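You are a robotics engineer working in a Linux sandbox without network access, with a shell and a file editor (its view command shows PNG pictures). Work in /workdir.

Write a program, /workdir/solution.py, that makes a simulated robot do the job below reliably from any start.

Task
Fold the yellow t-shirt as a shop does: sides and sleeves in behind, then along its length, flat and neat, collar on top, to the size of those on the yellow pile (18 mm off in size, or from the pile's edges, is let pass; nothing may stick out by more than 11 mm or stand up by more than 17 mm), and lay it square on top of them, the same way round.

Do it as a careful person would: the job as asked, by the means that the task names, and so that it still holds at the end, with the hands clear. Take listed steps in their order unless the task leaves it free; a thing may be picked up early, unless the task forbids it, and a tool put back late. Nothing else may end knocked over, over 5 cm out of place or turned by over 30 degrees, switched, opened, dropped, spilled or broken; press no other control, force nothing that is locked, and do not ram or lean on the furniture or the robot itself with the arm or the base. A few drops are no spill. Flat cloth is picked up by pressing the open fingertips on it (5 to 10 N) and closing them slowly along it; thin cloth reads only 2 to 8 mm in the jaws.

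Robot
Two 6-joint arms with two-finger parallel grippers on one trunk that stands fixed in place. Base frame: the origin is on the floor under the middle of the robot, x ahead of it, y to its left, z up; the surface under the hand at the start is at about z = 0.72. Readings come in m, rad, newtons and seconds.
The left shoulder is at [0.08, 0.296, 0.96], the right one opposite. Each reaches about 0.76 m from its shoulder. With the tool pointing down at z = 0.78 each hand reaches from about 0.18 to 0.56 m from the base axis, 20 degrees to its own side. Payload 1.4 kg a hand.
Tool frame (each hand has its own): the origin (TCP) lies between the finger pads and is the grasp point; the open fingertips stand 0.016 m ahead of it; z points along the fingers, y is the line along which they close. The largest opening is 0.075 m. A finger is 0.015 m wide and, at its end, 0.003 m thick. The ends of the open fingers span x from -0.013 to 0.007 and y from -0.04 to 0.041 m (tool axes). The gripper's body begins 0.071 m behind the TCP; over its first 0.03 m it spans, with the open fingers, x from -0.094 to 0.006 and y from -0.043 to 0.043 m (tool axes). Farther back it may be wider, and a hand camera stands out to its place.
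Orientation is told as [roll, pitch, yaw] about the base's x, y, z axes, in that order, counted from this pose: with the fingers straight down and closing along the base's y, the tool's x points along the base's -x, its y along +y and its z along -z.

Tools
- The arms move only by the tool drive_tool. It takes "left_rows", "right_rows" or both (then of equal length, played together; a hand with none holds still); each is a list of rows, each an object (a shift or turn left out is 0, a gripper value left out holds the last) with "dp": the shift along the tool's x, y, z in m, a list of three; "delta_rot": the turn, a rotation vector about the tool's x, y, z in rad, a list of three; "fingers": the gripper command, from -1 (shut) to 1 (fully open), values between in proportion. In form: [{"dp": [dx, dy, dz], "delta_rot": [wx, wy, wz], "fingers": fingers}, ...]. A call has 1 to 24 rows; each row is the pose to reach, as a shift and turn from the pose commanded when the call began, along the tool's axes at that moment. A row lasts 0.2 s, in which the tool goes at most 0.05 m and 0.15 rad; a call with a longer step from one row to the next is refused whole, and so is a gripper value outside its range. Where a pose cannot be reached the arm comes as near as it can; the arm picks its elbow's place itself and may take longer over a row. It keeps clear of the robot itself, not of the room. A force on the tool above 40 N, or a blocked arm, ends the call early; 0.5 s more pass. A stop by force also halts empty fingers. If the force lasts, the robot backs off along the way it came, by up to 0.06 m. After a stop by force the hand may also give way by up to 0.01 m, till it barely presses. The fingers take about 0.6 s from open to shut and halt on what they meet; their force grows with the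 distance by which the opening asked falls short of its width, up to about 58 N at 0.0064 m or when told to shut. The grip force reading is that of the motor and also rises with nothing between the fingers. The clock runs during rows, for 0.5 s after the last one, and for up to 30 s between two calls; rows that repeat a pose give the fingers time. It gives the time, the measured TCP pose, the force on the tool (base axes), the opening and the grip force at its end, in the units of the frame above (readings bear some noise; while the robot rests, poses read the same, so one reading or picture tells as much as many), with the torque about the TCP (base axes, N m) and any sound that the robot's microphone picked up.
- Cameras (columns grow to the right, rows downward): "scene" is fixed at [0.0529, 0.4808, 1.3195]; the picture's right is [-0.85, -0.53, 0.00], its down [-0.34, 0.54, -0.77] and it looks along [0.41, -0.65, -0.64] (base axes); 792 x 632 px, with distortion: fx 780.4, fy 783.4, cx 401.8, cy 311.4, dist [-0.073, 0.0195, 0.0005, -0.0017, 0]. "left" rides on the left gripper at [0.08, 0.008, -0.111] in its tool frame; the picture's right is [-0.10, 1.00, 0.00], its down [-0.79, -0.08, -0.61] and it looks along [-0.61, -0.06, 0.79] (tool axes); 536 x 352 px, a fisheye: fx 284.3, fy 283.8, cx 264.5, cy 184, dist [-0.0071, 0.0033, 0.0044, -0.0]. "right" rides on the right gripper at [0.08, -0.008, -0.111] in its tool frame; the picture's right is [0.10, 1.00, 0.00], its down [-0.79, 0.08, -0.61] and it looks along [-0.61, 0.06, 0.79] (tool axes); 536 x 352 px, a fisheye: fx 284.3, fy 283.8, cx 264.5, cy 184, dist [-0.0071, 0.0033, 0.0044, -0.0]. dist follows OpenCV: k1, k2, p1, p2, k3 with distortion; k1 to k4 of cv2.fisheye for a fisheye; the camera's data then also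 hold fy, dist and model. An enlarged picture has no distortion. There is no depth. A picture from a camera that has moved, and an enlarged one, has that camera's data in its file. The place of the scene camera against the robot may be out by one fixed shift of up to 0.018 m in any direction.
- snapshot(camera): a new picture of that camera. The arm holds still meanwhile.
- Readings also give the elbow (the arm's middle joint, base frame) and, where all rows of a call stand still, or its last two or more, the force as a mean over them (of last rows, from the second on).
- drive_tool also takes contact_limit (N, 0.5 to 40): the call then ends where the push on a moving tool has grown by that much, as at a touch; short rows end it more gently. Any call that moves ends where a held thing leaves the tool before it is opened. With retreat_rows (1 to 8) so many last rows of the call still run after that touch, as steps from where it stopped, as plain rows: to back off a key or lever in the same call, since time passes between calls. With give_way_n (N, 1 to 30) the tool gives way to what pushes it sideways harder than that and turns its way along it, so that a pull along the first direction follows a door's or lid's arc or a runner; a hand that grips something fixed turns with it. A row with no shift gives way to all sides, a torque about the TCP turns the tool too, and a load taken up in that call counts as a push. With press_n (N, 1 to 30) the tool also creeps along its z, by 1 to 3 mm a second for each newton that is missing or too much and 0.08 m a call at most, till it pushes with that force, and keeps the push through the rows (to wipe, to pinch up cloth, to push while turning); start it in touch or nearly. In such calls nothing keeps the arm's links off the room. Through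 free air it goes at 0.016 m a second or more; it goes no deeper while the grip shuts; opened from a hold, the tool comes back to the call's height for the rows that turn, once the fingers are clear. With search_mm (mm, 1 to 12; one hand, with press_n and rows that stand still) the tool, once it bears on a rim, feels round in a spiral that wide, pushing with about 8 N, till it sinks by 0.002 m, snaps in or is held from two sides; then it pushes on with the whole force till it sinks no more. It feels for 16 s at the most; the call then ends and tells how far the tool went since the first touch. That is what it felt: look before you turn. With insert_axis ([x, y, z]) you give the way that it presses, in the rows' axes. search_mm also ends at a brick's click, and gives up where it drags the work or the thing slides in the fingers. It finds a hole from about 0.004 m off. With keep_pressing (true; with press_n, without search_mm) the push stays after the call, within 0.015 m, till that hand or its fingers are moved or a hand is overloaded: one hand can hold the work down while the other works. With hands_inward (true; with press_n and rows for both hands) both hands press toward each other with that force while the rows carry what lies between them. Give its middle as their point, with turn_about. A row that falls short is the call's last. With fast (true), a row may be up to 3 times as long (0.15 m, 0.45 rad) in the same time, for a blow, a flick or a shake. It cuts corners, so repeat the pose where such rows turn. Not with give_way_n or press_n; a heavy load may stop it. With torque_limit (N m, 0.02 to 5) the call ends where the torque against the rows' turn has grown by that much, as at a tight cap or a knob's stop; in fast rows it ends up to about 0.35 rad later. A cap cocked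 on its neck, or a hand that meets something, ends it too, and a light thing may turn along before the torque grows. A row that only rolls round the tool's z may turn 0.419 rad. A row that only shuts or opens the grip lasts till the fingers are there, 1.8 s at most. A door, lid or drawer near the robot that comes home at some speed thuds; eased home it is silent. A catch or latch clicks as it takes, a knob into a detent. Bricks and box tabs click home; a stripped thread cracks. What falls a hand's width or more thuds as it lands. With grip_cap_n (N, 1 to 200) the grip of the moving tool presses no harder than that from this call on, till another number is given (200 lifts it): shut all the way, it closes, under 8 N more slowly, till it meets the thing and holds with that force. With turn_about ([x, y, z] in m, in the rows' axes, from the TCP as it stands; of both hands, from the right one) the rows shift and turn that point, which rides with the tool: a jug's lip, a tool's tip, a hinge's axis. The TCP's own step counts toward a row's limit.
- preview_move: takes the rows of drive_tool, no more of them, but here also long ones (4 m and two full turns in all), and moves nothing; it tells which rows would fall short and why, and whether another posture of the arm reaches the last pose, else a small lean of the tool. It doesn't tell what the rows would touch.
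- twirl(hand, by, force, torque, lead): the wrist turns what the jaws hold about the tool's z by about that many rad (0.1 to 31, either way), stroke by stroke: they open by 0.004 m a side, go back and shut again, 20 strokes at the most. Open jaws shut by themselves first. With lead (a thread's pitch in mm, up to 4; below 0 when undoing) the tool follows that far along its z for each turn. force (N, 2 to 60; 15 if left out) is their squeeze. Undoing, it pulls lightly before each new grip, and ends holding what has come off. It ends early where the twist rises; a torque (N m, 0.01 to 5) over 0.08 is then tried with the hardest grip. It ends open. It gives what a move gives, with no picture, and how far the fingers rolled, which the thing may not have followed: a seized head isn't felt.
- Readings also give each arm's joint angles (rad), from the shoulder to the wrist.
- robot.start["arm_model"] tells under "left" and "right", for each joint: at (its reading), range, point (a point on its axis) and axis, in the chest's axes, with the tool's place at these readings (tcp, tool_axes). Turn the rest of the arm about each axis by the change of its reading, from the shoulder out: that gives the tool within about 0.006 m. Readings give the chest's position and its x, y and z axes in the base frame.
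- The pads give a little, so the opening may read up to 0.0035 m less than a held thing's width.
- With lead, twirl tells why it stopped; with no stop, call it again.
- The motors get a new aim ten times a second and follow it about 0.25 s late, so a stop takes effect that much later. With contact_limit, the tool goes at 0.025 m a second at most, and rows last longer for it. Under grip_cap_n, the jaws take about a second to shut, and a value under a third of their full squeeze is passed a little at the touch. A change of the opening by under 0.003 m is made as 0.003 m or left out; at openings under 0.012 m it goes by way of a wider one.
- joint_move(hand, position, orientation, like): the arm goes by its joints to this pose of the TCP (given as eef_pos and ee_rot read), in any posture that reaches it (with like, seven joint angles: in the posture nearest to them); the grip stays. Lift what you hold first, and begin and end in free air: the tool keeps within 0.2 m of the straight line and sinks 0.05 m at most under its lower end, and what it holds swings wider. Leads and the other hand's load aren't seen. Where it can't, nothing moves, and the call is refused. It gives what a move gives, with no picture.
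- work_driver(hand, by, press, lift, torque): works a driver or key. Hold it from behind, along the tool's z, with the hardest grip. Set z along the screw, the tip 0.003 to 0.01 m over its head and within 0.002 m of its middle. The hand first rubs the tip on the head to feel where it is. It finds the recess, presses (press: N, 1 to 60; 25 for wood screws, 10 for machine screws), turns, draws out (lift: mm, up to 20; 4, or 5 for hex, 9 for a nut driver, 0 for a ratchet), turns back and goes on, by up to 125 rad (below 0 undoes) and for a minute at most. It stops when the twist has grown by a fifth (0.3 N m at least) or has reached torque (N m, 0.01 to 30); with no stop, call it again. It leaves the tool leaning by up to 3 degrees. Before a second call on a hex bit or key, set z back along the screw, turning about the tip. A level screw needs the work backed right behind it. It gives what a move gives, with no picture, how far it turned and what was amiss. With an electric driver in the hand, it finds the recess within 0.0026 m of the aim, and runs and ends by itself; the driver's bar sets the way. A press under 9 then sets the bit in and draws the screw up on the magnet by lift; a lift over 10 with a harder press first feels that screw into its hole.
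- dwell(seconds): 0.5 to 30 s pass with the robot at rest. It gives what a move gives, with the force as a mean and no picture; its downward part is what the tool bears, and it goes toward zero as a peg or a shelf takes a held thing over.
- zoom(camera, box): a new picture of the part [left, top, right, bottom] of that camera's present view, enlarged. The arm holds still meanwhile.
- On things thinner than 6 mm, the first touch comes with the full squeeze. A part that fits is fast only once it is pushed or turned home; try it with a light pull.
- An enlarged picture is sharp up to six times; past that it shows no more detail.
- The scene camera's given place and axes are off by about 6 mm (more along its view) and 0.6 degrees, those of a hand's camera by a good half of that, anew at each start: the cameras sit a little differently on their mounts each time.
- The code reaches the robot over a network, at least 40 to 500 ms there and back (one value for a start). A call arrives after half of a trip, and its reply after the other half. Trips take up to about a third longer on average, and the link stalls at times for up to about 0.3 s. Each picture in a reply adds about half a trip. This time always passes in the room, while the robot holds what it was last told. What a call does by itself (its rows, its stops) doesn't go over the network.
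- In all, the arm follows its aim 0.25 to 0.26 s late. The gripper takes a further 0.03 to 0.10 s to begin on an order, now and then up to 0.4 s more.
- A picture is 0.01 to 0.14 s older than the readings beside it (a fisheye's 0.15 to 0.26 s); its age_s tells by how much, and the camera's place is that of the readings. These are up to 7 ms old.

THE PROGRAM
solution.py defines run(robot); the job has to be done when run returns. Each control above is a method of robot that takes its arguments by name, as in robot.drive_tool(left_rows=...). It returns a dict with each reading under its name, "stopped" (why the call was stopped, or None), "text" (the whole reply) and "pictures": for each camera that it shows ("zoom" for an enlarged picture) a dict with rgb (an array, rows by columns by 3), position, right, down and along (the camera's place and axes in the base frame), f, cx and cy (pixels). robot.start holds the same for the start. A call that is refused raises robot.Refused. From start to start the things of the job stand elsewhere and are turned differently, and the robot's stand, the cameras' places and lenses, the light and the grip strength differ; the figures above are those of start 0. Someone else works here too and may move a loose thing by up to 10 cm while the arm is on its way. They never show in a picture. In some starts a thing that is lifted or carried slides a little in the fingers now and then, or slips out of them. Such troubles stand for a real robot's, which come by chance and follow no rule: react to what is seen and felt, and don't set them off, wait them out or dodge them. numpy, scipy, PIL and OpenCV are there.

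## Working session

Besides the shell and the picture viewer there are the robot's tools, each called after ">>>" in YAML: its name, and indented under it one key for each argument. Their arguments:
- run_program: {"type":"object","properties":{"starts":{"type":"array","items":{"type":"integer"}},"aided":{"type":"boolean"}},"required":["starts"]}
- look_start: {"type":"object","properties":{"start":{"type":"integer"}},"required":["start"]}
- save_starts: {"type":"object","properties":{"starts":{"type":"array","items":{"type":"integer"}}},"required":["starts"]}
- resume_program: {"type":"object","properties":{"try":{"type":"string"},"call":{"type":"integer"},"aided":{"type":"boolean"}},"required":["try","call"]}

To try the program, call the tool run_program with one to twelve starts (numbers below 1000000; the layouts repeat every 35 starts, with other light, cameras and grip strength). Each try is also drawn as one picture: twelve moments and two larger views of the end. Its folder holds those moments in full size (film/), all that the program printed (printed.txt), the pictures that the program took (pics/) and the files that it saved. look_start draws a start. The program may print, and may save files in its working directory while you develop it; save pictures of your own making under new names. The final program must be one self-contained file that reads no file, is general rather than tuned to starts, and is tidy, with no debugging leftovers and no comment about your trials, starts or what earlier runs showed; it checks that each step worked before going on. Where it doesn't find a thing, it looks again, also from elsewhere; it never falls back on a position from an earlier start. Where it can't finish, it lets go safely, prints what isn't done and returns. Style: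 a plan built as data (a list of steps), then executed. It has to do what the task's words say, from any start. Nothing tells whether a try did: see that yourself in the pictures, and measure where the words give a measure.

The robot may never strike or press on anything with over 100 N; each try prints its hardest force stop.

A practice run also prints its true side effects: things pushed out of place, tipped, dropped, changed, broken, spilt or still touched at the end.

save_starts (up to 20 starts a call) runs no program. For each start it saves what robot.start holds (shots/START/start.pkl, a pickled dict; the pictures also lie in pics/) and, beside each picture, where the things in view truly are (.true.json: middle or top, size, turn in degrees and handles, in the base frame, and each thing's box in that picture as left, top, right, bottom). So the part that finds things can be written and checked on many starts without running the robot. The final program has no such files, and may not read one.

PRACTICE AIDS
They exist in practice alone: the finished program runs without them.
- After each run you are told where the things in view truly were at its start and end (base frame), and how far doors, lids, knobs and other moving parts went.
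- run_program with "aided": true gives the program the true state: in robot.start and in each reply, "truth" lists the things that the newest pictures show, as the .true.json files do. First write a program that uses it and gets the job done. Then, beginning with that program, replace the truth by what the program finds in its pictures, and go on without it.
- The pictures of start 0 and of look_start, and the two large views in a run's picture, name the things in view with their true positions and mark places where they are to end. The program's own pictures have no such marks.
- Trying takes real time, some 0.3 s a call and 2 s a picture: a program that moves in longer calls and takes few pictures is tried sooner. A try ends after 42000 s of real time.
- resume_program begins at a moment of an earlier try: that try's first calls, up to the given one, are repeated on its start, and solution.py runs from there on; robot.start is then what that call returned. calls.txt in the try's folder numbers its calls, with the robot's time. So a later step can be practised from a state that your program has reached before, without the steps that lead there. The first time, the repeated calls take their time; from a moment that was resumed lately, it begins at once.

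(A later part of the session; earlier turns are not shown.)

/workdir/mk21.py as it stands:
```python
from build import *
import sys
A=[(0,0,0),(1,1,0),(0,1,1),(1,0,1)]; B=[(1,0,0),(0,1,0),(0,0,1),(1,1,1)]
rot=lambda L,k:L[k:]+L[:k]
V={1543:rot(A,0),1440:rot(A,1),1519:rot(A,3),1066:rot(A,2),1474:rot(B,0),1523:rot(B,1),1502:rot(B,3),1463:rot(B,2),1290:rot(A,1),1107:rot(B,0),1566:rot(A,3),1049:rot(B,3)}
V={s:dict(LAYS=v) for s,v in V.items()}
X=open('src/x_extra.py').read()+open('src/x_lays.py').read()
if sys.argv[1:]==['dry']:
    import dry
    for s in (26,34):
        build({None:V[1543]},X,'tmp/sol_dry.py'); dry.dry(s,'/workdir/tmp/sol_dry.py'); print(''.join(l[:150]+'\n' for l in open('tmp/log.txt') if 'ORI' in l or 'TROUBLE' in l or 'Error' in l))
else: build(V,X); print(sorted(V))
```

```bash
cd /workdir; cat src/e_job.py
```

```text
# ---------------------------------------------------------------- the job

TRIES = 3
TOLERANCE = 0.018                     # how far the folded shirt's edges may lie from the pile's
AGREEMENT = 0.6                       # the share of an outline that has to match the pictures
SURVEY = [{"left": [0.28, 0.20, 0.975, -10, 0, 0], "right": [0.28, -0.30, 0.975, -10, 0, 0]},
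          {"left": [0.28, 0.20, 0.975, -35, 0, 0], "right": [0.28, -0.15, 0.975, 25, 0, 0]}]
ELSEWHERE = np.array([[0, 0, 0, 0, 0, 0], [0.03, 0.04, 0.05, 15, 0, 0], [-0.02, -0.04, 0.07, -15, -8, 0]])
PARKED = [0.32, 0.30, 0.96, -20, 0, 0]

SLANT = 53                            # the heading at which both hands reach the shirt's left side
SIDE_PINCHES = [(0.208, 0.100), (HEM + 0.025, 0.109)]     # on the left fold, at the shoulder and at the hem
SIDE_SPAN = 0.428
SIDE_FOLD_X, SIDE_END = 0.405, -0.018  # where the shirt is hung up, and how far beyond that the hands let go
STRIP_PLACE = np.array([0.44, 0.125])
STRIP_TOUCHES = [(0.115, 0.06, -45, 10), (-0.12, -0.02, -42, -18)]     # the tilts keep the arms apart
TAUT = 0.015                          # how much the hands draw apart while they slide the shirt

NEAR_PILE_Y = -0.21
FOLD_AT = -0.01                       # where the strip is pinched, along its length
FOLD_SPAN, FOLD_OPENING = 0.135, 0.06
PRESSED = TABLE + 0.0045              # where fingertips truly are that press on the strip
FOLD_TILT, HANG_TILT = 24, 24         # the hands tilt further while the strip hangs, which keeps its sides shut
FOLD_VIEW = dict(height=0.13, span=0.17, tilt=22)
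LAY = [(0.128, 0.285, 45), (0.123, 0.23, 42), (-0.003, 0.123, 33),     # along the pile, height above it, swing
       (-0.071, 0.055, 26), (-0.099, 0.024, 24), (-0.111, 0.016, 24)]

PUSH_ANGLE = -85.5                    # from the pile's heading to a push square on its left side
PUSH_HEIGHT, PUSH_TILT = 0.013, -15   # only the lowest shirt is touched
FRICTION_RADIUS = 0.094               # how far from its middle the pile's weight bears, on average
PUSHES = np.array([(length, length * rate) for length in np.r_[0, np.arange(0.03, 0.19, 0.015)] for rate in range(-450, 451, 50)])


class Job:
    """The hands, and the shirt and the pile as last seen."""

    def __init__(self, robot):
        self.hands = Hands(robot)
        self.shirt = self.pile = None
        self.home = None              # the pile where it stood before it was touched
        self.bare_pile = None         # the pile where it stood to take the shirt
        self.attempt = 0

    def sight(self, pictures, guess, doubt, least_edges):
        """The thing as the pictures show it, or None. The hands are then steered by what they saw."""
        thing = fit(pictures, guess, doubt, 2.5 * PLAY)
        if thing.edge_count < least_edges or thing.agreement < AGREEMENT:
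            return None
        for picture in pictures:
            picture.arm.error = picture.error
        return thing

    def find(self, expected, view):
        """Look for a thing round the place where it is expected, from elsewhere if need be."""
        x, y = expected.place
        for shift in ELSEWHERE:
            for hand in view:
                self.hands.arms[hand].error = self.hands.arms[hand].usual_error
            self.hands.move({hand: view[hand] + shift for hand in view}, WIDE)
            pictures = self.hands.look(view)
            guess = search(pictures, expected.shape, (x - 0.13, x + 0.13, y - 0.13, y + 0.13), expected.heading + np.arange(-42, 43, 6))
            thing = self.sight(pictures, guess, 0.05, 35)
            if thing:
                return thing
        raise Trouble(f"the {expected.shape.name} is not to be seen")

    def find_shirt(self):
        y = self.shirt.place[1]
        self.shirt = self.find(self.shirt, {"left": [0.30, y + 0.17, 0.965, -15, 0, 0], "right": [0.28, min(y - 0.17, -0.1), 0.965, 22, 0, 0]})

    def find_pile(self):
        self.pile = self.find(self.pile, {"right": [*self.pile.at(-0.05, 0), self.pile.shape.top + 0.19, self.pile.heading, 0, 0]})

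    def look_again(self, thing, hands=HANDS):
        """A thing as the hands see it from where they are, just before they touch it."""
        seen = self.sight(self.hands.look(hands), thing, 0.03, 20)
        if not seen:
            raise Trouble(f"the {thing.shape.name} no longer lies where it was seen")
        return seen

    def pinch(self, poses, opening, force, plumb=False):
        """Pinch the shirt; wider and more slowly if that has failed before."""
        self.hands.pinch(poses, opening + 0.007 * self.attempt, force, 2 + self.attempt, plumb)

    def turn(self, place, heading, touches, opening, delay):
        """Slide the shirt to a new place and heading; a delay over 1 holds the shift back.

        Each hand has a touch: its u, v and yaw on the shirt, and the tilt that it takes on the way."""
        shirt, count = self.shirt, int(np.clip(abs(heading - self.shirt.heading) / 4.4, 10, 22))
        paths = {hand: [] for hand in HANDS}
        for k in np.r_[0, eased(count)]:
            stage = Thing(shirt.shape, shirt.place + (place - shirt.place) * k ** delay, shirt.heading + (heading - shirt.heading) * k, shirt.warp)
            for hand, (u, v, yaw, tilt) in zip(HANDS, touches):
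                point = stage.at(u * (1 + TAUT * k), v * (1 + TAUT * k))
                needed = self.hands.arms[hand].tilt_needed(point, stage.heading + yaw) if shirt.shape is STRIP else 0
                paths[hand].append([*point, shirt.shape.top, stage.heading + yaw, needed + tilt * k, 0])
        self.hands.slide({hand: np.array(path) for hand, path in paths.items()}, 5, opening)
        self.shirt = Thing(shirt.shape, place, heading)

    def strip_axis(self):
        """A point on the middle line of the strip's collar half, abreast of the badge, and that line's heading."""
        shirt = self.shirt
        near, far = ((shirt.at(u, v) + shirt.at(u, -v)) / 2 for u, v in STRIP_SIDE[1:])
        heading = bearing(far - near)
        return near + unit(heading) * ((shirt.at(*STRIP.badge) - near) @ unit(heading)), heading

    def pile_left(self):
        return max(self.pile.at(u, WIDTH / 2 + 0.008)[1] for u in (-LENGTH / 2, LENGTH / 2))

    def let_go(self):
        """Lay down what the hands hold, open them and raise them."""
        hands = self.hands
        if any(HOLDING < arm.opening < 0.022 for arm in hands.arms.values()):
            tips = [arm.tip() for arm in hands.arms.values()]
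            floor = PILE_TOP if any(np.linalg.norm(tip[:2] - self.pile.place) < 0.16 for tip in tips) else TABLE
            goals = hands.shifted(HANDS, [0, 0, min(floor + 0.03 - min(tip[2] for tip in tips), 0)])
            with suppress(Trouble):
                hands.move({hand: goal * [1, 1, 1, 1, 0.6, 0.4] for hand, goal in goals.items()})
        with suppress(Trouble):
            hands.release([0, 0], 0.04)
        with suppress(Trouble):
            hands.move({hand: goal * [1, 1, 1, 1, 1, 0] for hand, goal in hands.shifted(HANDS, [0, 0, 0.02]).items()})


# ---------------------------------------------------------------- the steps

def survey(job):
    """Find the shirt and the pile, and learn the arms' errors from the shirt's known outline."""
    pictures = []
    for view in SURVEY:
        job.hands.move({hand: view[hand] + ELSEWHERE[job.attempt] for hand in HANDS}, WIDE)
        pictures += job.hands.look()
    guess = search(pictures, FLAT, (0.28, 0.64, -0.2, 0.28), np.arange(-40, 41, 5))
    shirt = fit(pictures, guess, 0.05, ERROR_SPREAD, (0.06, 0.045, 0.03, 0.018, 0.01, 0.008))
    if shirt.edge_count < 120 or shirt.agreement < 0.85:
        raise Trouble("no yellow t-shirt is seen lying flat")
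    for arm in job.hands.arms.values():
        arm.usual_error = arm.error = np.mean([picture.error for picture in pictures if picture.arm is arm], 0)
    job.shirt = Thing(SHIRT, shirt.place, shirt.heading)
    area = (0.22, 0.58, -0.64, min(shirt.place[1] - 0.27, -0.18))
    job.pile = search([picture for picture in pictures if picture.arm.hand == "right"], PILE, area, np.arange(-40, 41, 5))


def pile_is_seen(job):
    job.find_pile()


def turn_shirt(job):
    job.find_shirt()
    shirt = job.shirt
    room = 0 if job.attempt else np.clip(job.pile_left() + 0.315 - shirt.place[1], 0, 0.03)
    sleeve = np.clip(0.61 - shirt.at(0, 0.17)[0], 0.07, 0.1)
    job.turn(np.array([0.495, shirt.place[1] + room]), SLANT, [(sleeve, 0.17, -40, 0), (-0.14, -0.115, -40, 0)], 0.05, 0.8)


def side_is_in_reach(job):
    job.find_shirt()
    far, near = (job.shirt.at(*pinch)[0] for pinch in SIDE_PINCHES)
    if abs(job.shirt.heading - SLANT) > 12 or near < 0.245 or far > 0.58:
        raise Trouble("the shirt's left side is out of reach")


def fold_sides(job):
    """Hang the shirt from its left fold, lay its right side down, and lay the body back over it."""
    if job.attempt:
        job.find_shirt()
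    hands = job.hands
    tilt = hands.arms["left"].tilt_needed(job.shirt.at(*SIDE_PINCHES[0]), job.shirt.heading)

    def over(height):
        return np.r_[between(*(job.shirt.at(*pinch) for pinch in SIDE_PINCHES), SHIRT.top + height), 0, tilt, 0]

    def at(out, height, swing, rise):
        """A row for abreast, and the direction in which a hand gives out more cloth there."""
        return [*(origin + out * unit(-3)), TABLE + height, -3, SIDE_SPAN, swing, 8, 0, *unit(180 - rise)]

    for height in 0.08, 0.03:
        hands.move(abreast(over(height), facing=False))
        job.shirt = job.look_again(job.shirt)
    job.pinch(abreast(over(0), facing=False), 0.035, 7)
    begin = np.r_[over(0), 0, 0]
    origin = np.array([SIDE_FOLD_X, max(job.pile_left() + 0.275, min(0.03, job.shirt.place[1] + 0.04))])
    lifted = [*(begin[:2] + [0.012, -0.008]), TABLE + 0.08, begin[3] + 2, SIDE_SPAN, 7, tilt, 0, 0, 0]
    swung = [*((begin[:2] + origin) / 2 + [0.02, 0]), TABLE + 0.27, (begin[3] - 3) / 2, SIDE_SPAN, 26, tilt / 2 + 8, 4, 0, 0]
    hanging, spread = at(0, 0.41, 46, 90), at(0.19, 0.2, 36, 90)
    for waypoints, count in [
            ([begin, lifted], 4),
            ([lifted, swung, hanging], 13),
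            ([hanging, at(0.02, 0.37, 44, 90), spread], 10),
            ([spread, at(SIDE_END + 0.118, 0.118, 27, 45), at(SIDE_END + 0.022, 0.035, 25, 10), at(SIDE_END, 0.014, 25, 0)], 12)]:
        rows = curve(waypoints, count)
        paths = abreast(rows[:, :8], facing=False)
        for hand, (_, v) in zip(HANDS, SIDE_PINCHES):
            paths[hand][:, [0, 2]] += 2 * (v - 0.095) * rows[:, 8:]
        hands.carry(paths)
    hands.release([-0.02, 0])
    job.shirt = Thing(STRIP, origin + (SIDE_END + 0.093) * unit(-3), 88)


def sides_are_in(job):
    job.find_shirt()


def turn_strip(job):
    if job.attempt:
        job.find_shirt()
    job.turn(STRIP_PLACE, -3, STRIP_TOUCHES, WIDE, 2)


def strip_is_ahead(job):
    job.find_shirt()
    if abs(job.shirt.heading) > 16 or np.linalg.norm(job.shirt.place - STRIP_PLACE) > 0.04:
        raise Trouble("the strip does not lie straight ahead")


def near_pile(home):
    """The pile where both hands reach it clear of the robot's body, turned toward its way home."""
    x = np.clip(home.place[0], 0.392, 0.425)
    return Thing(PILE, [x, NEAR_PILE_Y], np.clip(home.heading / 3 + 200 * (home.place[0] - x) - 1, -4, 6))


def fetch_pile(job):
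    """Press on the middle of the pile and draw it."""
    job.find_pile()
    pile = job.pile
    job.hands.move({"right": [*pile.at(-0.02, 0), PILE_TOP + 0.09, pile.heading, 0, 0]})
    if np.linalg.norm(job.look_again(pile, ["right"]).place - pile.place) > 0.025:
        raise Trouble("the pile has been moved")
    job.home = job.home or pile
    goal = near_pile(job.home)
    begin, way = np.r_[pile.place, PILE_TOP, pile.heading, 0, 0], np.r_[goal.place - pile.place, 0, goal.heading - pile.heading, 0, 0]
    way[:2] += 0.01 * unit(bearing(way))
    steps = np.r_[0, eased(int(np.clip(np.linalg.norm(way[:2]) / 0.015, 8, 24)))]
    job.hands.slide({"right": begin + steps[:, None] * way}, 10, WIDE)
    job.pile = goal


def pile_is_near(job):
    job.find_pile()
    job.bare_pile, goal = job.pile, near_pile(job.home)
    if np.linalg.norm(job.pile.place - goal.place) > 0.02 or abs(job.pile.heading - goal.heading) > 7:
        raise Trouble("the pile is not within reach of both hands")


def fold_onto_pile(job):
    """Hang the strip from its middle, and lay both halves on the pile, the hem's half below.

    Both are looked at from the same pose of the hands, so that the cameras' errors cancel."""
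    if job.attempt:
        job.find_shirt()
        pile_is_near(job)
    hands = job.hands

    def on_strip(height, swing=0, span=FOLD_SPAN, tilt=FOLD_TILT):
        point, heading = job.strip_axis()
        return [*(point + (FOLD_AT - BADGE) * unit(heading)), STRIP.top + height, heading, span, swing, tilt, tilt]

    def on_pile(along, height, swing=0, span=FOLD_SPAN, tilt=FOLD_TILT):
        return [*job.pile.at(along + PILE_MIDDLE[0], PILE_MIDDLE[1]), PILE_TOP + height, job.pile.heading, span, swing, tilt, tilt]

    def carry(waypoints, count):
        hands.carry(abreast(curve(waypoints, count), facing=True))

    hands.move(abreast(on_pile(-0.03, **FOLD_VIEW), facing=True), FOLD_OPENING)
    job.pile = job.look_again(job.pile)
    errors_at_pile = [arm.error.copy() for arm in hands.arms.values()]
    hands.move(abreast(on_strip(**FOLD_VIEW), facing=True))
    job.shirt = job.look_again(job.shirt)
    hands.move(abreast(on_strip(0.04), facing=True))
    job.pinch(abreast(on_strip(0), facing=True), FOLD_OPENING, 12, plumb=True)
    tilt = FOLD_TILT + HANG_TILT
    lifted = on_strip(0.07, 4, tilt=FOLD_TILT + HANG_TILT / 4)
    hanging = np.add(on_strip(0.32, 32, tilt=tilt), [0.03, -0.06, 0, (job.pile.heading - job.shirt.heading) / 2, 0, 0, 0, 0])
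    lay = [on_pile(along, height, swing, tilt=FOLD_TILT + HANG_TILT * min(height / 0.125, 1)) for along, height, swing in LAY]
    for arm, error in zip(hands.arms.values(), errors_at_pile):
        error[-1] += PRESSED - arm.tip()[2]
    carry([on_strip(0), lifted], 4)
    for arm, error in zip(hands.arms.values(), errors_at_pile):
        arm.error = error
    carry([lifted, on_strip(0.16, 12, tilt=tilt), hanging, lay[0]], 17)
    carry(lay[:3], 10)
    hands.follow(abreast(curve(lay[2:], 10), facing=True))
    job.pile = Thing(ON_PILE, job.bare_pile.at(*PILE_MIDDLE), job.bare_pile.heading)


def hands_are_down(job):
    if any(arm.tip()[2] > PILE_TOP + 0.04 for arm in job.hands.arms.values()):
        raise Trouble("the hands have not come down on the pile")


def leave_shirt(job):
    if not job.attempt:
        job.hands.release(-0.012 * unit(job.pile.heading), 0.04)
    job.hands.move({"left": PARKED, "right": [*job.pile.at(-0.05, -0.06), 0.98, job.pile.heading + 20, 0, 0]}, WIDE)


def shirt_is_on_pile(job):
    """Each edge of the folded shirt lies on the pile's, as far as the camera can tell."""
    aim = job.pile
    job.find_pile()
    shifts = np.array([job.pile.at(*corner) - aim.at(*corner) for corner in both_sides(PACKET_SIDE)])
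    job.pile = job.pile.riding_on(job.bare_pile)
    off = max(abs((shifts[i] + shifts[i - 1]) @ unit(aim.heading + 90 * i)) / 2 for i in range(4))
    if off > TOLERANCE + SLACK:
        raise Trouble(f"an edge of the folded shirt lies {off * 1000:.0f} mm from the pile's")


def next_push(pile, home):
    """The length and turn of the first of the two pushes that bring the pile nearest home; 0 when it is there."""
    length, turn = PUSHES.T
    effort = 0.7 * (length > 0) + turn ** 2 / np.maximum(length, 0.01) / 4000
    first = length * unit(pile.heading + turn / 2 + PUSH_ANGLE)
    second = length * unit(pile.heading + turn[:, None] + turn / 2 + PUSH_ANGLE)
    miss = (pile.place - home.place)[:, None, None] + first[:, :, None] + second
    askew = pile.heading - home.heading + turn[:, None] + turn
    costs = (miss ** 2).sum(0) / 0.011 ** 2 + (askew / 8) ** 2 + effort[:, None] + effort
    one, two = PUSHES[list(np.unravel_index(costs.argmin(), costs.shape))]
    return one if one[0] else two


def push_pile(job, length, turn):
    """Push low on the pile's left side with both fingertips, off its middle as far as the turn needs."""
    hands, pile = job.hands, job.pile
    offset = np.clip(-np.radians(turn) / length * FRICTION_RADIUS ** 2, -0.04, 0.04)

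    def pushed(k):
        return Thing(pile.shape, pile.place + k * length * unit(pile.heading + k * turn / 2 + PUSH_ANGLE), pile.heading + k * turn)

    def beside(stage, gap=0.0, height=PUSH_HEIGHT + 0.002 * job.attempt):
        yaw = stage.heading + PUSH_ANGLE + 180
        return [*(stage.place + (WIDTH / 2 + gap) * unit(yaw) + offset * unit(yaw - 90)), TABLE + height, yaw, PUSH_TILT, 0]

    hands.move({"right": beside(pile, 0.04, 0.15)}, WIDE)
    hands.move({"right": beside(pile, 0.04)})
    job.pile = pushed(1)
    try:
        steps = eased(4 + int(max(length / 0.012, abs(turn) / 3)))
        hands.follow({"right": [beside(pile, gap) for gap in (0.034, 0.022, 0.01)] + [beside(pushed(k)) for k in steps]})
    finally:
        here = hands.now("right")
        hands.follow({"right": curve([here + np.r_[back * unit(here[3]), up, 0, 0, 0] for back, up in ((0, 0), (0.03, 0.01), (0.04, 0.14))], 7)})


def return_pile(job):
    """Push the pile home by stages, looking after each."""
    if not job.home:
        return
    job.hands.move({"left": PARKED})
    if job.attempt or job.pile.shape is PILE:
        job.find_pile()
    for _ in range(4):
        length, turn = next_push(job.pile, job.home)
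        if not length:
            break
        push_pile(job, length, turn)
        job.find_pile()


def pile_is_home(job):
    if job.home and (np.linalg.norm(job.home.place - job.pile.place) > 0.04 or abs(job.home.heading - job.pile.heading) > 25):
        raise Trouble("the pile is not back in its place")


# ---------------------------------------------------------------- the plan
# once: the step cannot be done over when its moves have run through. always: it is done even after a failure.

Step = namedtuple("Step", "name action check once always", defaults=(False, False))

PLAN = [
    Step("find the shirt and the pile", survey, pile_is_seen),
    Step("turn the shirt within reach of both hands", turn_shirt, side_is_in_reach),
    Step("fold the sides and sleeves in behind", fold_sides, sides_are_in, once=True),
    Step("turn the shirt back", turn_strip, strip_is_ahead),
    Step("draw the pile within reach", fetch_pile, pile_is_near),
    Step("fold the shirt along its length, square on the pile", fold_onto_pile, hands_are_down, once=True),
    Step("leave it lying square on the pile, the hands clear", leave_shirt, shirt_is_on_pile, once=True),
    Step("push the pile back to its place", return_pile, pile_is_home, always=True),
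]


def carry_out(job, step):
    """Do a step till its check passes. Gives what is wrong in the end, or None."""
    for job.attempt in range(TRIES):
        ran_through = False
        try:
            step.action(job)
            ran_through = True
            step.check(job)
            return None
        except Trouble as trouble:
            wrong = trouble
        if not ran_through:
            job.let_go()
        elif step.once:
            break
    return wrong


def run(robot):
    job, failed = Job(robot), False
    for step in PLAN:
        if failed and not step.always:
            print(f"Not done: {step.name}.")
        elif wrong := carry_out(job, step):
            print(f"Not done: {step.name} ({wrong}).")
            failed = True
```

```bash
cd /workdir; ls runs | tail -3; cat src/d_move.py; cat src/z_dev.py; cat src/x_extra.py
```

```text
038_start1523
038_start1543
038_start1566


# ---------------------------------------------------------------- moving

ROW_SHIFT, ROW_TURN, CALL_ROWS = 0.048, 0.145, 24
BLOCKED = 15                          # a hand that lags under more force than this has met something, and backs off
HOLDING = 0.0012                      # shut jaws that read wider than this have cloth between them
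TWO_PLIES = 0.0022                    # and wider than this, a pinch of both the front and the back


def finger_command(opening):
    return float(np.clip(2 * opening / WIDE - 1, -1, 1))


def abreast(rows, facing):
    """Both hands' poses from rows of x, y, z, heading, span, swing, left tilt, right tilt.

    The hands stand side by side across the heading and close along it; swing brings the fingers of both
    forward. The right hand is turned to the left, and the left one either faces it or is turned alike.
    """
    x, y, z, heading, span, swing, *tilts = np.atleast_2d(rows).T
    paths = {}
    for hand, side, tilt in zip(HANDS, (1, -1), tilts):
        out, turn = side * span / 2 * unit(heading + 90), -side if facing else 1
        paths[hand] = np.column_stack([x + out[0], y + out[1], z, heading + 90 * turn, tilt, swing * turn])
    return paths


def between(left, right, z):
    """The x, y, z, heading and span with which the hands stand at two places."""
    return [*(left + right) / 2, z, (bearing(left - right) + 90) % 360 - 180, np.linalg.norm(left - right)]


class Hands:
    """Both arms, with their grips and cameras."""

    def __init__(self, robot):
        self.robot = robot
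        self.arms = {hand: Arm(hand, robot.start) for hand in HANDS}

    def drive(self, rows, **options):
        try:
            reply = self.robot.drive_tool(**{hand + "_rows": rows[hand] for hand in rows}, **options)
        except self.robot.Refused as refusal:
            raise Trouble(f"a move was refused: {refusal}") from refusal
        for arm in self.arms.values():
            arm.read(reply)
        if reply["stopped"]:
            raise Trouble(f"a move was stopped: {reply['stopped']}")

    def follow(self, paths, opening=None, **options):
        """Take the fingertips through poses, a row for each, with more rows where a step is too long."""
        arms = [self.arms[hand] for hand in paths]
        aims = list(zip(*(arm.aims(np.atleast_2d(paths[arm.hand])) for arm in arms)))
        stages, grips = [[(arm.tcp, arm.rotation) for arm in arms]], []
        for stage, width in zip(aims, np.broadcast_to(opening, len(aims))):
            steps = [(p0, r0, p1 - p0, rotvec(r0.T @ r1)) for (p0, r0), (p1, r1) in zip(stages[-1], stage)]
            count = 1 + int(max(max(np.linalg.norm(shift) / ROW_SHIFT, np.linalg.norm(turn) / ROW_TURN) for *_, shift, turn in steps))
            stages += [[(p0 + shift * k, r0 @ turned(turn * k)) for p0, r0, shift, turn in steps] for k in np.arange(1, count + 1) / count]
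            grips += [{} if width is None else {"fingers": finger_command(width)}] * count
        for arm in arms:
            arm.pose = np.atleast_2d(paths[arm.hand])[-1]
        for first in range(0, len(grips), CALL_ROWS):
            begin, *chunk = stages[first:first + CALL_ROWS + 1]
            self.drive({arm.hand: [{"dp": (r0.T @ (stage[i][0] - p0)).tolist(), "delta_rot": rotvec(r0.T @ stage[i][1]).tolist(), **grip}
                                   for stage, grip in zip(chunk, grips[first:])] for i, (arm, (p0, r0)) in enumerate(zip(arms, begin))}, **options)
        for arm in arms:
            lag = arm.rotation.T @ (arm.tip() - arm.pose[:3])
            if np.linalg.norm(lag) > 0.03:
                if arm.force > BLOCKED:
                    self.drive({arm.hand: [{"dp": (lag * k).tolist()} for k in eased(int(np.linalg.norm(lag) / 0.025) + 1)]})
                raise Trouble(f"the {arm.hand} hand does not get where it should")

    def move(self, goals, opening=None):
        """Go straight to a pose for each hand, and come to rest gently."""
        begins = {hand: self.now(hand) for hand in goals}
        ways = {hand: np.ravel(goals[hand]) - begins[hand] for hand in goals}
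        count = 3 + int(max(max(np.linalg.norm(way[:3]) / 0.028, np.linalg.norm(way[3:]) / 5) for way in ways.values()))
        self.follow({hand: begins[hand] + eased(count)[:, None] * ways[hand] for hand in goals}, opening)

    def now(self, hand):
        return np.r_[self.arms[hand].tip(), self.arms[hand].pose[3:]]

    def shifted(self, hands, shift):
        return {hand: self.now(hand) + np.r_[shift, 0, 0, 0] for hand in hands}

    def press(self, poses, force, opening, rows, plumb=False):
        """Set the open fingertips down at these poses and press straight down. Gives the options that go on pressing."""
        self.move(poses, opening)
        down = np.mean([self.arms[hand].rotation.T @ [0, 0, -1] for hand in poses], 0)
        pressing = {"press_n": force, "insert_axis": (down / np.linalg.norm(down)).tolist()} if plumb else {"press_n": force}
        self.drive({hand: [{"dp": [0, 0, 0]}] * rows for hand in poses}, **pressing)
        return pressing

    def slide(self, paths, force, opening):
        """Come down at the start of each path, press, take what lies there along the paths, and rise."""
        self.move({hand: path[0] + [0, 0, 0.07, 0, 0, 0] for hand, path in paths.items()}, opening)
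        self.press({hand: path[0] for hand, path in paths.items()}, force, opening, 7)
        self.follow({hand: path[1:] - path[0] + self.now(hand) for hand, path in paths.items()}, press_n=force)
        self.move(self.shifted(paths, [0, 0, 0.07]))

    def pinch(self, poses, opening, force, stages, plumb):
        """Pick up flat cloth: press the open fingertips on it and close them slowly, in so many stages."""
        pressing = self.press(poses, force, opening, 4, plumb)
        rows = [{"fingers": finger_command(width)} for width in np.linspace(opening, 0, stages + 1)[1:]]
        self.drive({hand: rows for hand in poses}, **pressing)
        self.check_hold(TWO_PLIES)

    def check_hold(self, least=HOLDING):
        for hand, arm in self.arms.items():
            if arm.opening < least:
                raise Trouble(f"the {hand} hand does not hold the cloth")

    def carry(self, paths):
        self.follow(paths)
        self.check_hold()

    def release(self, away, opening=0.03):
        """Open a little, then leave upward and to the side."""
        leave = np.outer([0, 0.02, 0.04, 0.4, 1], np.r_[away, 0.065, 0, 0, 0])
        self.follow({hand: self.now(hand) + leave for hand in HANDS}, opening)

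    def look(self, hands=HANDS):
        return [Picture(self.robot.snapshot(camera=hand)["pictures"][hand], self.arms[hand]) for hand in hands]


# ================================================================ development only
import builtins, inspect, pickle, time, traceback
_LOG, _TXT, _T0 = [], open('log.txt', 'w'), time.time()
def note(*a): builtins.print(*a, file=_TXT, flush=True)
def _where():
    f, names = inspect.currentframe(), []
    while f:
        if f.f_code.co_name in ('carry_out', 'run', '_run'): break
        names.append(f.f_code.co_name); f = f.f_back
    return '/'.join(n for n in reversed(names) if n not in ('_where', 'drive_tool', 'snapshot', 'drive', '<listcomp>', '<dictcomp>', '_rec', '_fit', 'dwell', 'check'))
_JOB = []
class Spy:
    def __init__(s, robot): s.r, s.start, s.Refused, s.last = robot, robot.start, robot.Refused, robot.start; _LOG.append({**robot.start, 'tag': 'start'})
    def _rec(s, r, kind, **k): _LOG.append({**s.last, **r, 'tag': kind + _where(), **k}); return r
    def drive_tool(s, **a):
        r = s.last = s._rec(s.r.drive_tool(**a), '', args=a); n = len(a.get('left_rows') or a.get('right_rows'))
        note(len(_LOG) - 1, _LOG[-1]['tag'], n, f"t={r['clock']:.1f} real={time.time()-_T0:.0f}", r['stopped'] or '')
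        for h in HANDS:
            if h + '_rows' in a and _JOB:
                arm = _JOB[0].hands.arms[h]; arm.read(r); _LOG[-1][h + '_tip'] = arm.tip(); _LOG[-1][h + '_aim'] = arm.pose
                note('     ', h[0], np.round(arm.tip(), 4), 'off', np.round((arm.tip() - arm.pose[:3]) * 1e3, 1), 'F', r[h + '_force'], r[h + '_opening'])
        for l in r['text'].split('\n'):
            if 'reach' in l or 'sound' in l or 'left the' in l or 'leant' in l: note('    >>', l)
        return r
    def dwell(s, **a): r = s.last = s._rec(s.r.dwell(**a), 'dwell '); return r
    def snapshot(s, camera): return s._rec(s.r.snapshot(camera=camera), 'snap ')
_fit0 = fit
def fit(pictures, guess, *a, **k):
    t0 = time.process_time(); t = _fit0(pictures, guess, *a, **k); name = next((n for n, v in globals().items() if v is t.shape), 'ON_PILE')
    _LOG[-1].setdefault('fits', []).append(dict(shape=name, place=t.place, heading=t.heading, warp=t.warp, n=t.edge_count, agree=t.agreement, errors=[(p.arm.hand, p.error) for p in pictures]))
    note('  FIT', len(_LOG) - 1, name, np.round(t.place, 4), round(t.heading, 1), np.round(t.warp.ravel() * 1e3).astype(int), t.edge_count, round(t.agreement, 2), f'cpu {time.process_time()-t0:.2f}')
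    return t
def mark(job, name, cams=('scene',)):
    T = []
    for c in cams: T += job.hands.robot.snapshot(camera=c).get('truth') or []; _LOG[-1]['mark'] = name
    sh = next((t for t in T if 'neck' in t), None); pl = sorted({str(t): t for t in T if t['name'].startswith('folded')}.values(), key=lambda t: t['centre'][2])
    if T: note('TRUTH', name, repr((sh, [(t['centre'], t['yaw'] + 90) for t in pl])))
_A0 = Arm.aims
def _aims(s, poses):
    out = _A0(s, poses); e = [np.degrees(np.linalg.norm(rotvec(R @ tool_axes(*p[3:]).T))) for p, (_, R) in zip(poses, out)]
    if max(e) > 9: k = int(np.argmax(e)); note('  ORI', s.hand, _where(), round(e[k]), np.round(poses[k], 2))
    return out
Arm.aims = _aims
_J0 = Job.__init__
def _init(s, robot): _J0(s, robot); _JOB.append(s)
Job.__init__ = _init
_T1 = Trouble.__init__
def _ti(s, *a): _T1(s, *a); note('TROUBLE', *a)
Trouble.__init__ = _ti
def _marked(step):
    def check(job):
        try: step.check(job)
        finally: mark(job, step.action.__name__)
    return step._replace(check=check)
_run = run
def run(robot):
    global PLAN
    key = next((tuple(np.round(t['centre'][:2], 3)) for t in robot.start.get('truth') or [] if 'neck' in t), None)
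    v = VAR.get(key, VAR.get(None, {})); note('VAR', v); globals().update(v)
    if 'EXTRA' in globals(): EXTRA()
    PLAN = [_marked(s) for s in PLAN]
    try: _run(Spy(robot))
    except Exception: builtins.print(traceback.format_exc()[-600:]); note(traceback.format_exc())
    finally: pickle.dump(_LOG, open('log.pkl', 'wb'))
def EXTRA():
    d0 = Spy.drive_tool
    def drive_tool(s, **a):
        r = d0(s, **a); tag = _LOG[-1]['tag']
        if any(k in tag for k in SCENE_AFTER): s.snapshot('scene'); _LOG[-1]['after'] = tag
        if any(k in tag for k in HAND_AFTER):
            for h in HANDS: s.snapshot(h); _LOG[-1]['after'] = tag
        return r
    Spy.drive_tool = drive_tool
    i = next(i for i, s in enumerate(PLAN) if s.action is leave_shirt); c0 = PLAN[i].check
    def side_view(job):
        try: c0(job)
        finally:
            job.hands.robot.snapshot('right'); _LOG[-1]['after'] = 'top'
            job.hands.move({'left': [*job.pile.at(0, .215), .80, job.pile.heading - 90, 45, 0]}, WIDE)
            job.hands.robot.snapshot('left'); _LOG[-1]['after'] = 'side'
            job.hands.move({'left': PARKED})
    PLAN[i] = PLAN[i]._replace(check=side_view)
SCENE_AFTER = ('fold_onto_pile/carry', 'fold_onto_pile/pinch/pinch')
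HAND_AFTER = ()
```

```bash
cd /workdir; sed -i 's/^PRESSED = TABLE + 0.0045              #/PRESSED = TABLE + 0.005               #/' src/e_job.py; grep -n PRESSED src/e_job.py; timeout 300 python mk21.py dry; python mk21.py; cat r37.py | head -50
```

```text
24:PRESSED = TABLE + 0.005               # where fingertips truly are that press on the strip
278:        error[-1] += PRESSED - arm.tip()[2]
26 clock 157 cpu 4.1
  ORI right turn_shirt/turn/slide/move/follow/<genexpr>/_aims 10 [ 0.5  -0.03  0.8  13.    0.    0.  ]

  ORI right side_is_in_reach/find_shirt/find/move/follow/<genexpr>/_aims 10 [ 0.5  -0.03  0.8  13.16  0.    0.  ]


34 clock 156 cpu 4.0

[1049, 1066, 1107, 1290, 1440, 1463, 1474, 1502, 1519, 1523, 1543, 1566]
"""what predicts the collar end's offset"""
from r4 import *
rows=[];N=[]
for n in sys.argv[1:]:
  for r in runs(n):
    L=load(r); T=truths(r); K={k:(t,pl) for k,t,pl in T if t}
    k='leave_shirt' if 'leave_shirt' in K else 'fold_onto_pile'
    if k not in K or not K[k][1] or K[k][0]['centre'][2]<.79 or r[9:] in('1049','1107') and n=='036': continue
    t,pl=K[k]; o,h=np.array(pl[-1][0][:2]),pl[-1][1]; C=order(loc(t['corners'],o,h))*1e3; own=loc(t['own_corners']+[t['neck']],o,h)*1e3
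    s=K['turn_strip'][0]; nk=np.array(s['neck'][:2]); c=np.array(s['centre'][:2]); hs=bearing(nk-c); os_=nk-unit(hs)*.2435
    S=order(loc(s['corners'],os_,hs))*1e3; so=loc(s['own_corners'],os_,hs)*1e3
    P=[d for d in L if d['tag'].startswith('fold_onto_pile/pinch/pinch') and 'args' in d]; pr=P[-2]; a=[d for d in P if 'move' in d['tag']][-1]
    tips=loc([a['left_tip'],a['right_tip']],os_,hs)*1e3
    F=[F for d in L if d['tag'].startswith('snap fold_onto_pile') for F in d.get('fits',[])]
    Fp=[x for x in F if x['shape']=='PILE'][-1]; Fs=[x for x in F if x['shape']=='STRIP'][-1]
    A=arms(L); dz=[]
    pe=loc([[*Fp['place'],0]],o,h)[0]*1e3
    row=dict(neck=own[4,1],sh=(C[2,1]+C[1,1])/2,near=(C[3,1]+C[0,1])/2,hem=(own[0,1]+own[1,1])/2-(so[0,1]+so[1,1])/2,W=C[2,1]-C[1,1],top=(t['top_z']-.8)*1e3,
      sW=S[2,1]-S[1,1],smid=(S[2,1]+S[1,1])/2,hmid=(S[3,1]+S[0,1])/2,du=tips[0,0]-tips[1,0],vm=(tips[0,1]+tips[1,1])/2,dz=(pr['left_tip'][2]-pr['right_tip'][2])*1e3,ph=Fp['heading']-h,pv=pe[1],
      jl=P[-1]['left_opening']*1e3,jr=P[-1]['right_opening']*1e3,h=h,x=o[0]*1e3,stop=(s['top_z']-.72)*1e3,slL=so[2,1],slR=so[3,1])
    w=Fs['warp']*1e3; mid=[(w[i,1]+w[5-i,1])/2 for i in range(3)]; row['bend']=mid[1]-(mid[0]+mid[2])/2; row['badge']=w[6,1]-(mid[1]+mid[2])/2
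    q=[]
    for hh in HANDS:
        a=A[hh]; a.read(pr); a.error=dict(Fp['errors'])[hh]; q.append(a.tip()[2])
    row['dze']=(q[0]-q[1])*1e3-row['dz']
    rows.append(row); N.append(r[:3]+' '+r[9:])
keys=list(rows[0]); M=np.array([[x[k] for k in keys] for x in rows])
print(' '*9,*[f'{k:>5}' for k in keys])
for n,m in zip(N,M): print(f'{n:9}',*[f'{x:5.1f}' if abs(x)<10 else f'{x:5.0f}' for x in m])
print('mean     ',*[f'{x:5.1f}' for x in M.mean(0)]); print('sd       ',*[f'{x:5.1f}' for x in M.std(0)])
R=np.corrcoef(M.T)
for i in range(6): print(f'{keys[i]:9}',*[f'{x:5.2f}' for x in R[i]])
def reg(y,xs):
    X=np.c_[np.ones(len(M)),M[:,[keys.index(k) for k in xs]]]; Y=M[:,keys.index(y)]; b=np.linalg.lstsq(X,Y,rcond=None)[0]; s=np.sqrt(((Y-X@b)**2).sum()/(len(Y)-len(b))); se=s*np.sqrt(np.diag(np.linalg.inv(X.T@X)))
    print(y,'sd %.1f -> %.1f'%(Y.std(),s),*[f'{k} {v:.2f}({e:.2f})' for k,v,e in zip(['1']+xs,b,se)])
for y in('neck','sh','near','hem','W','top'):
    reg(y,['dz']); reg(y,['dz','du']); reg(y,['dz','du','vm','pv','ph']); reg(y,['dz','bend','vm','pv']); reg(y,['dz','badge','bend']); reg(y,['dz','dze'])
```

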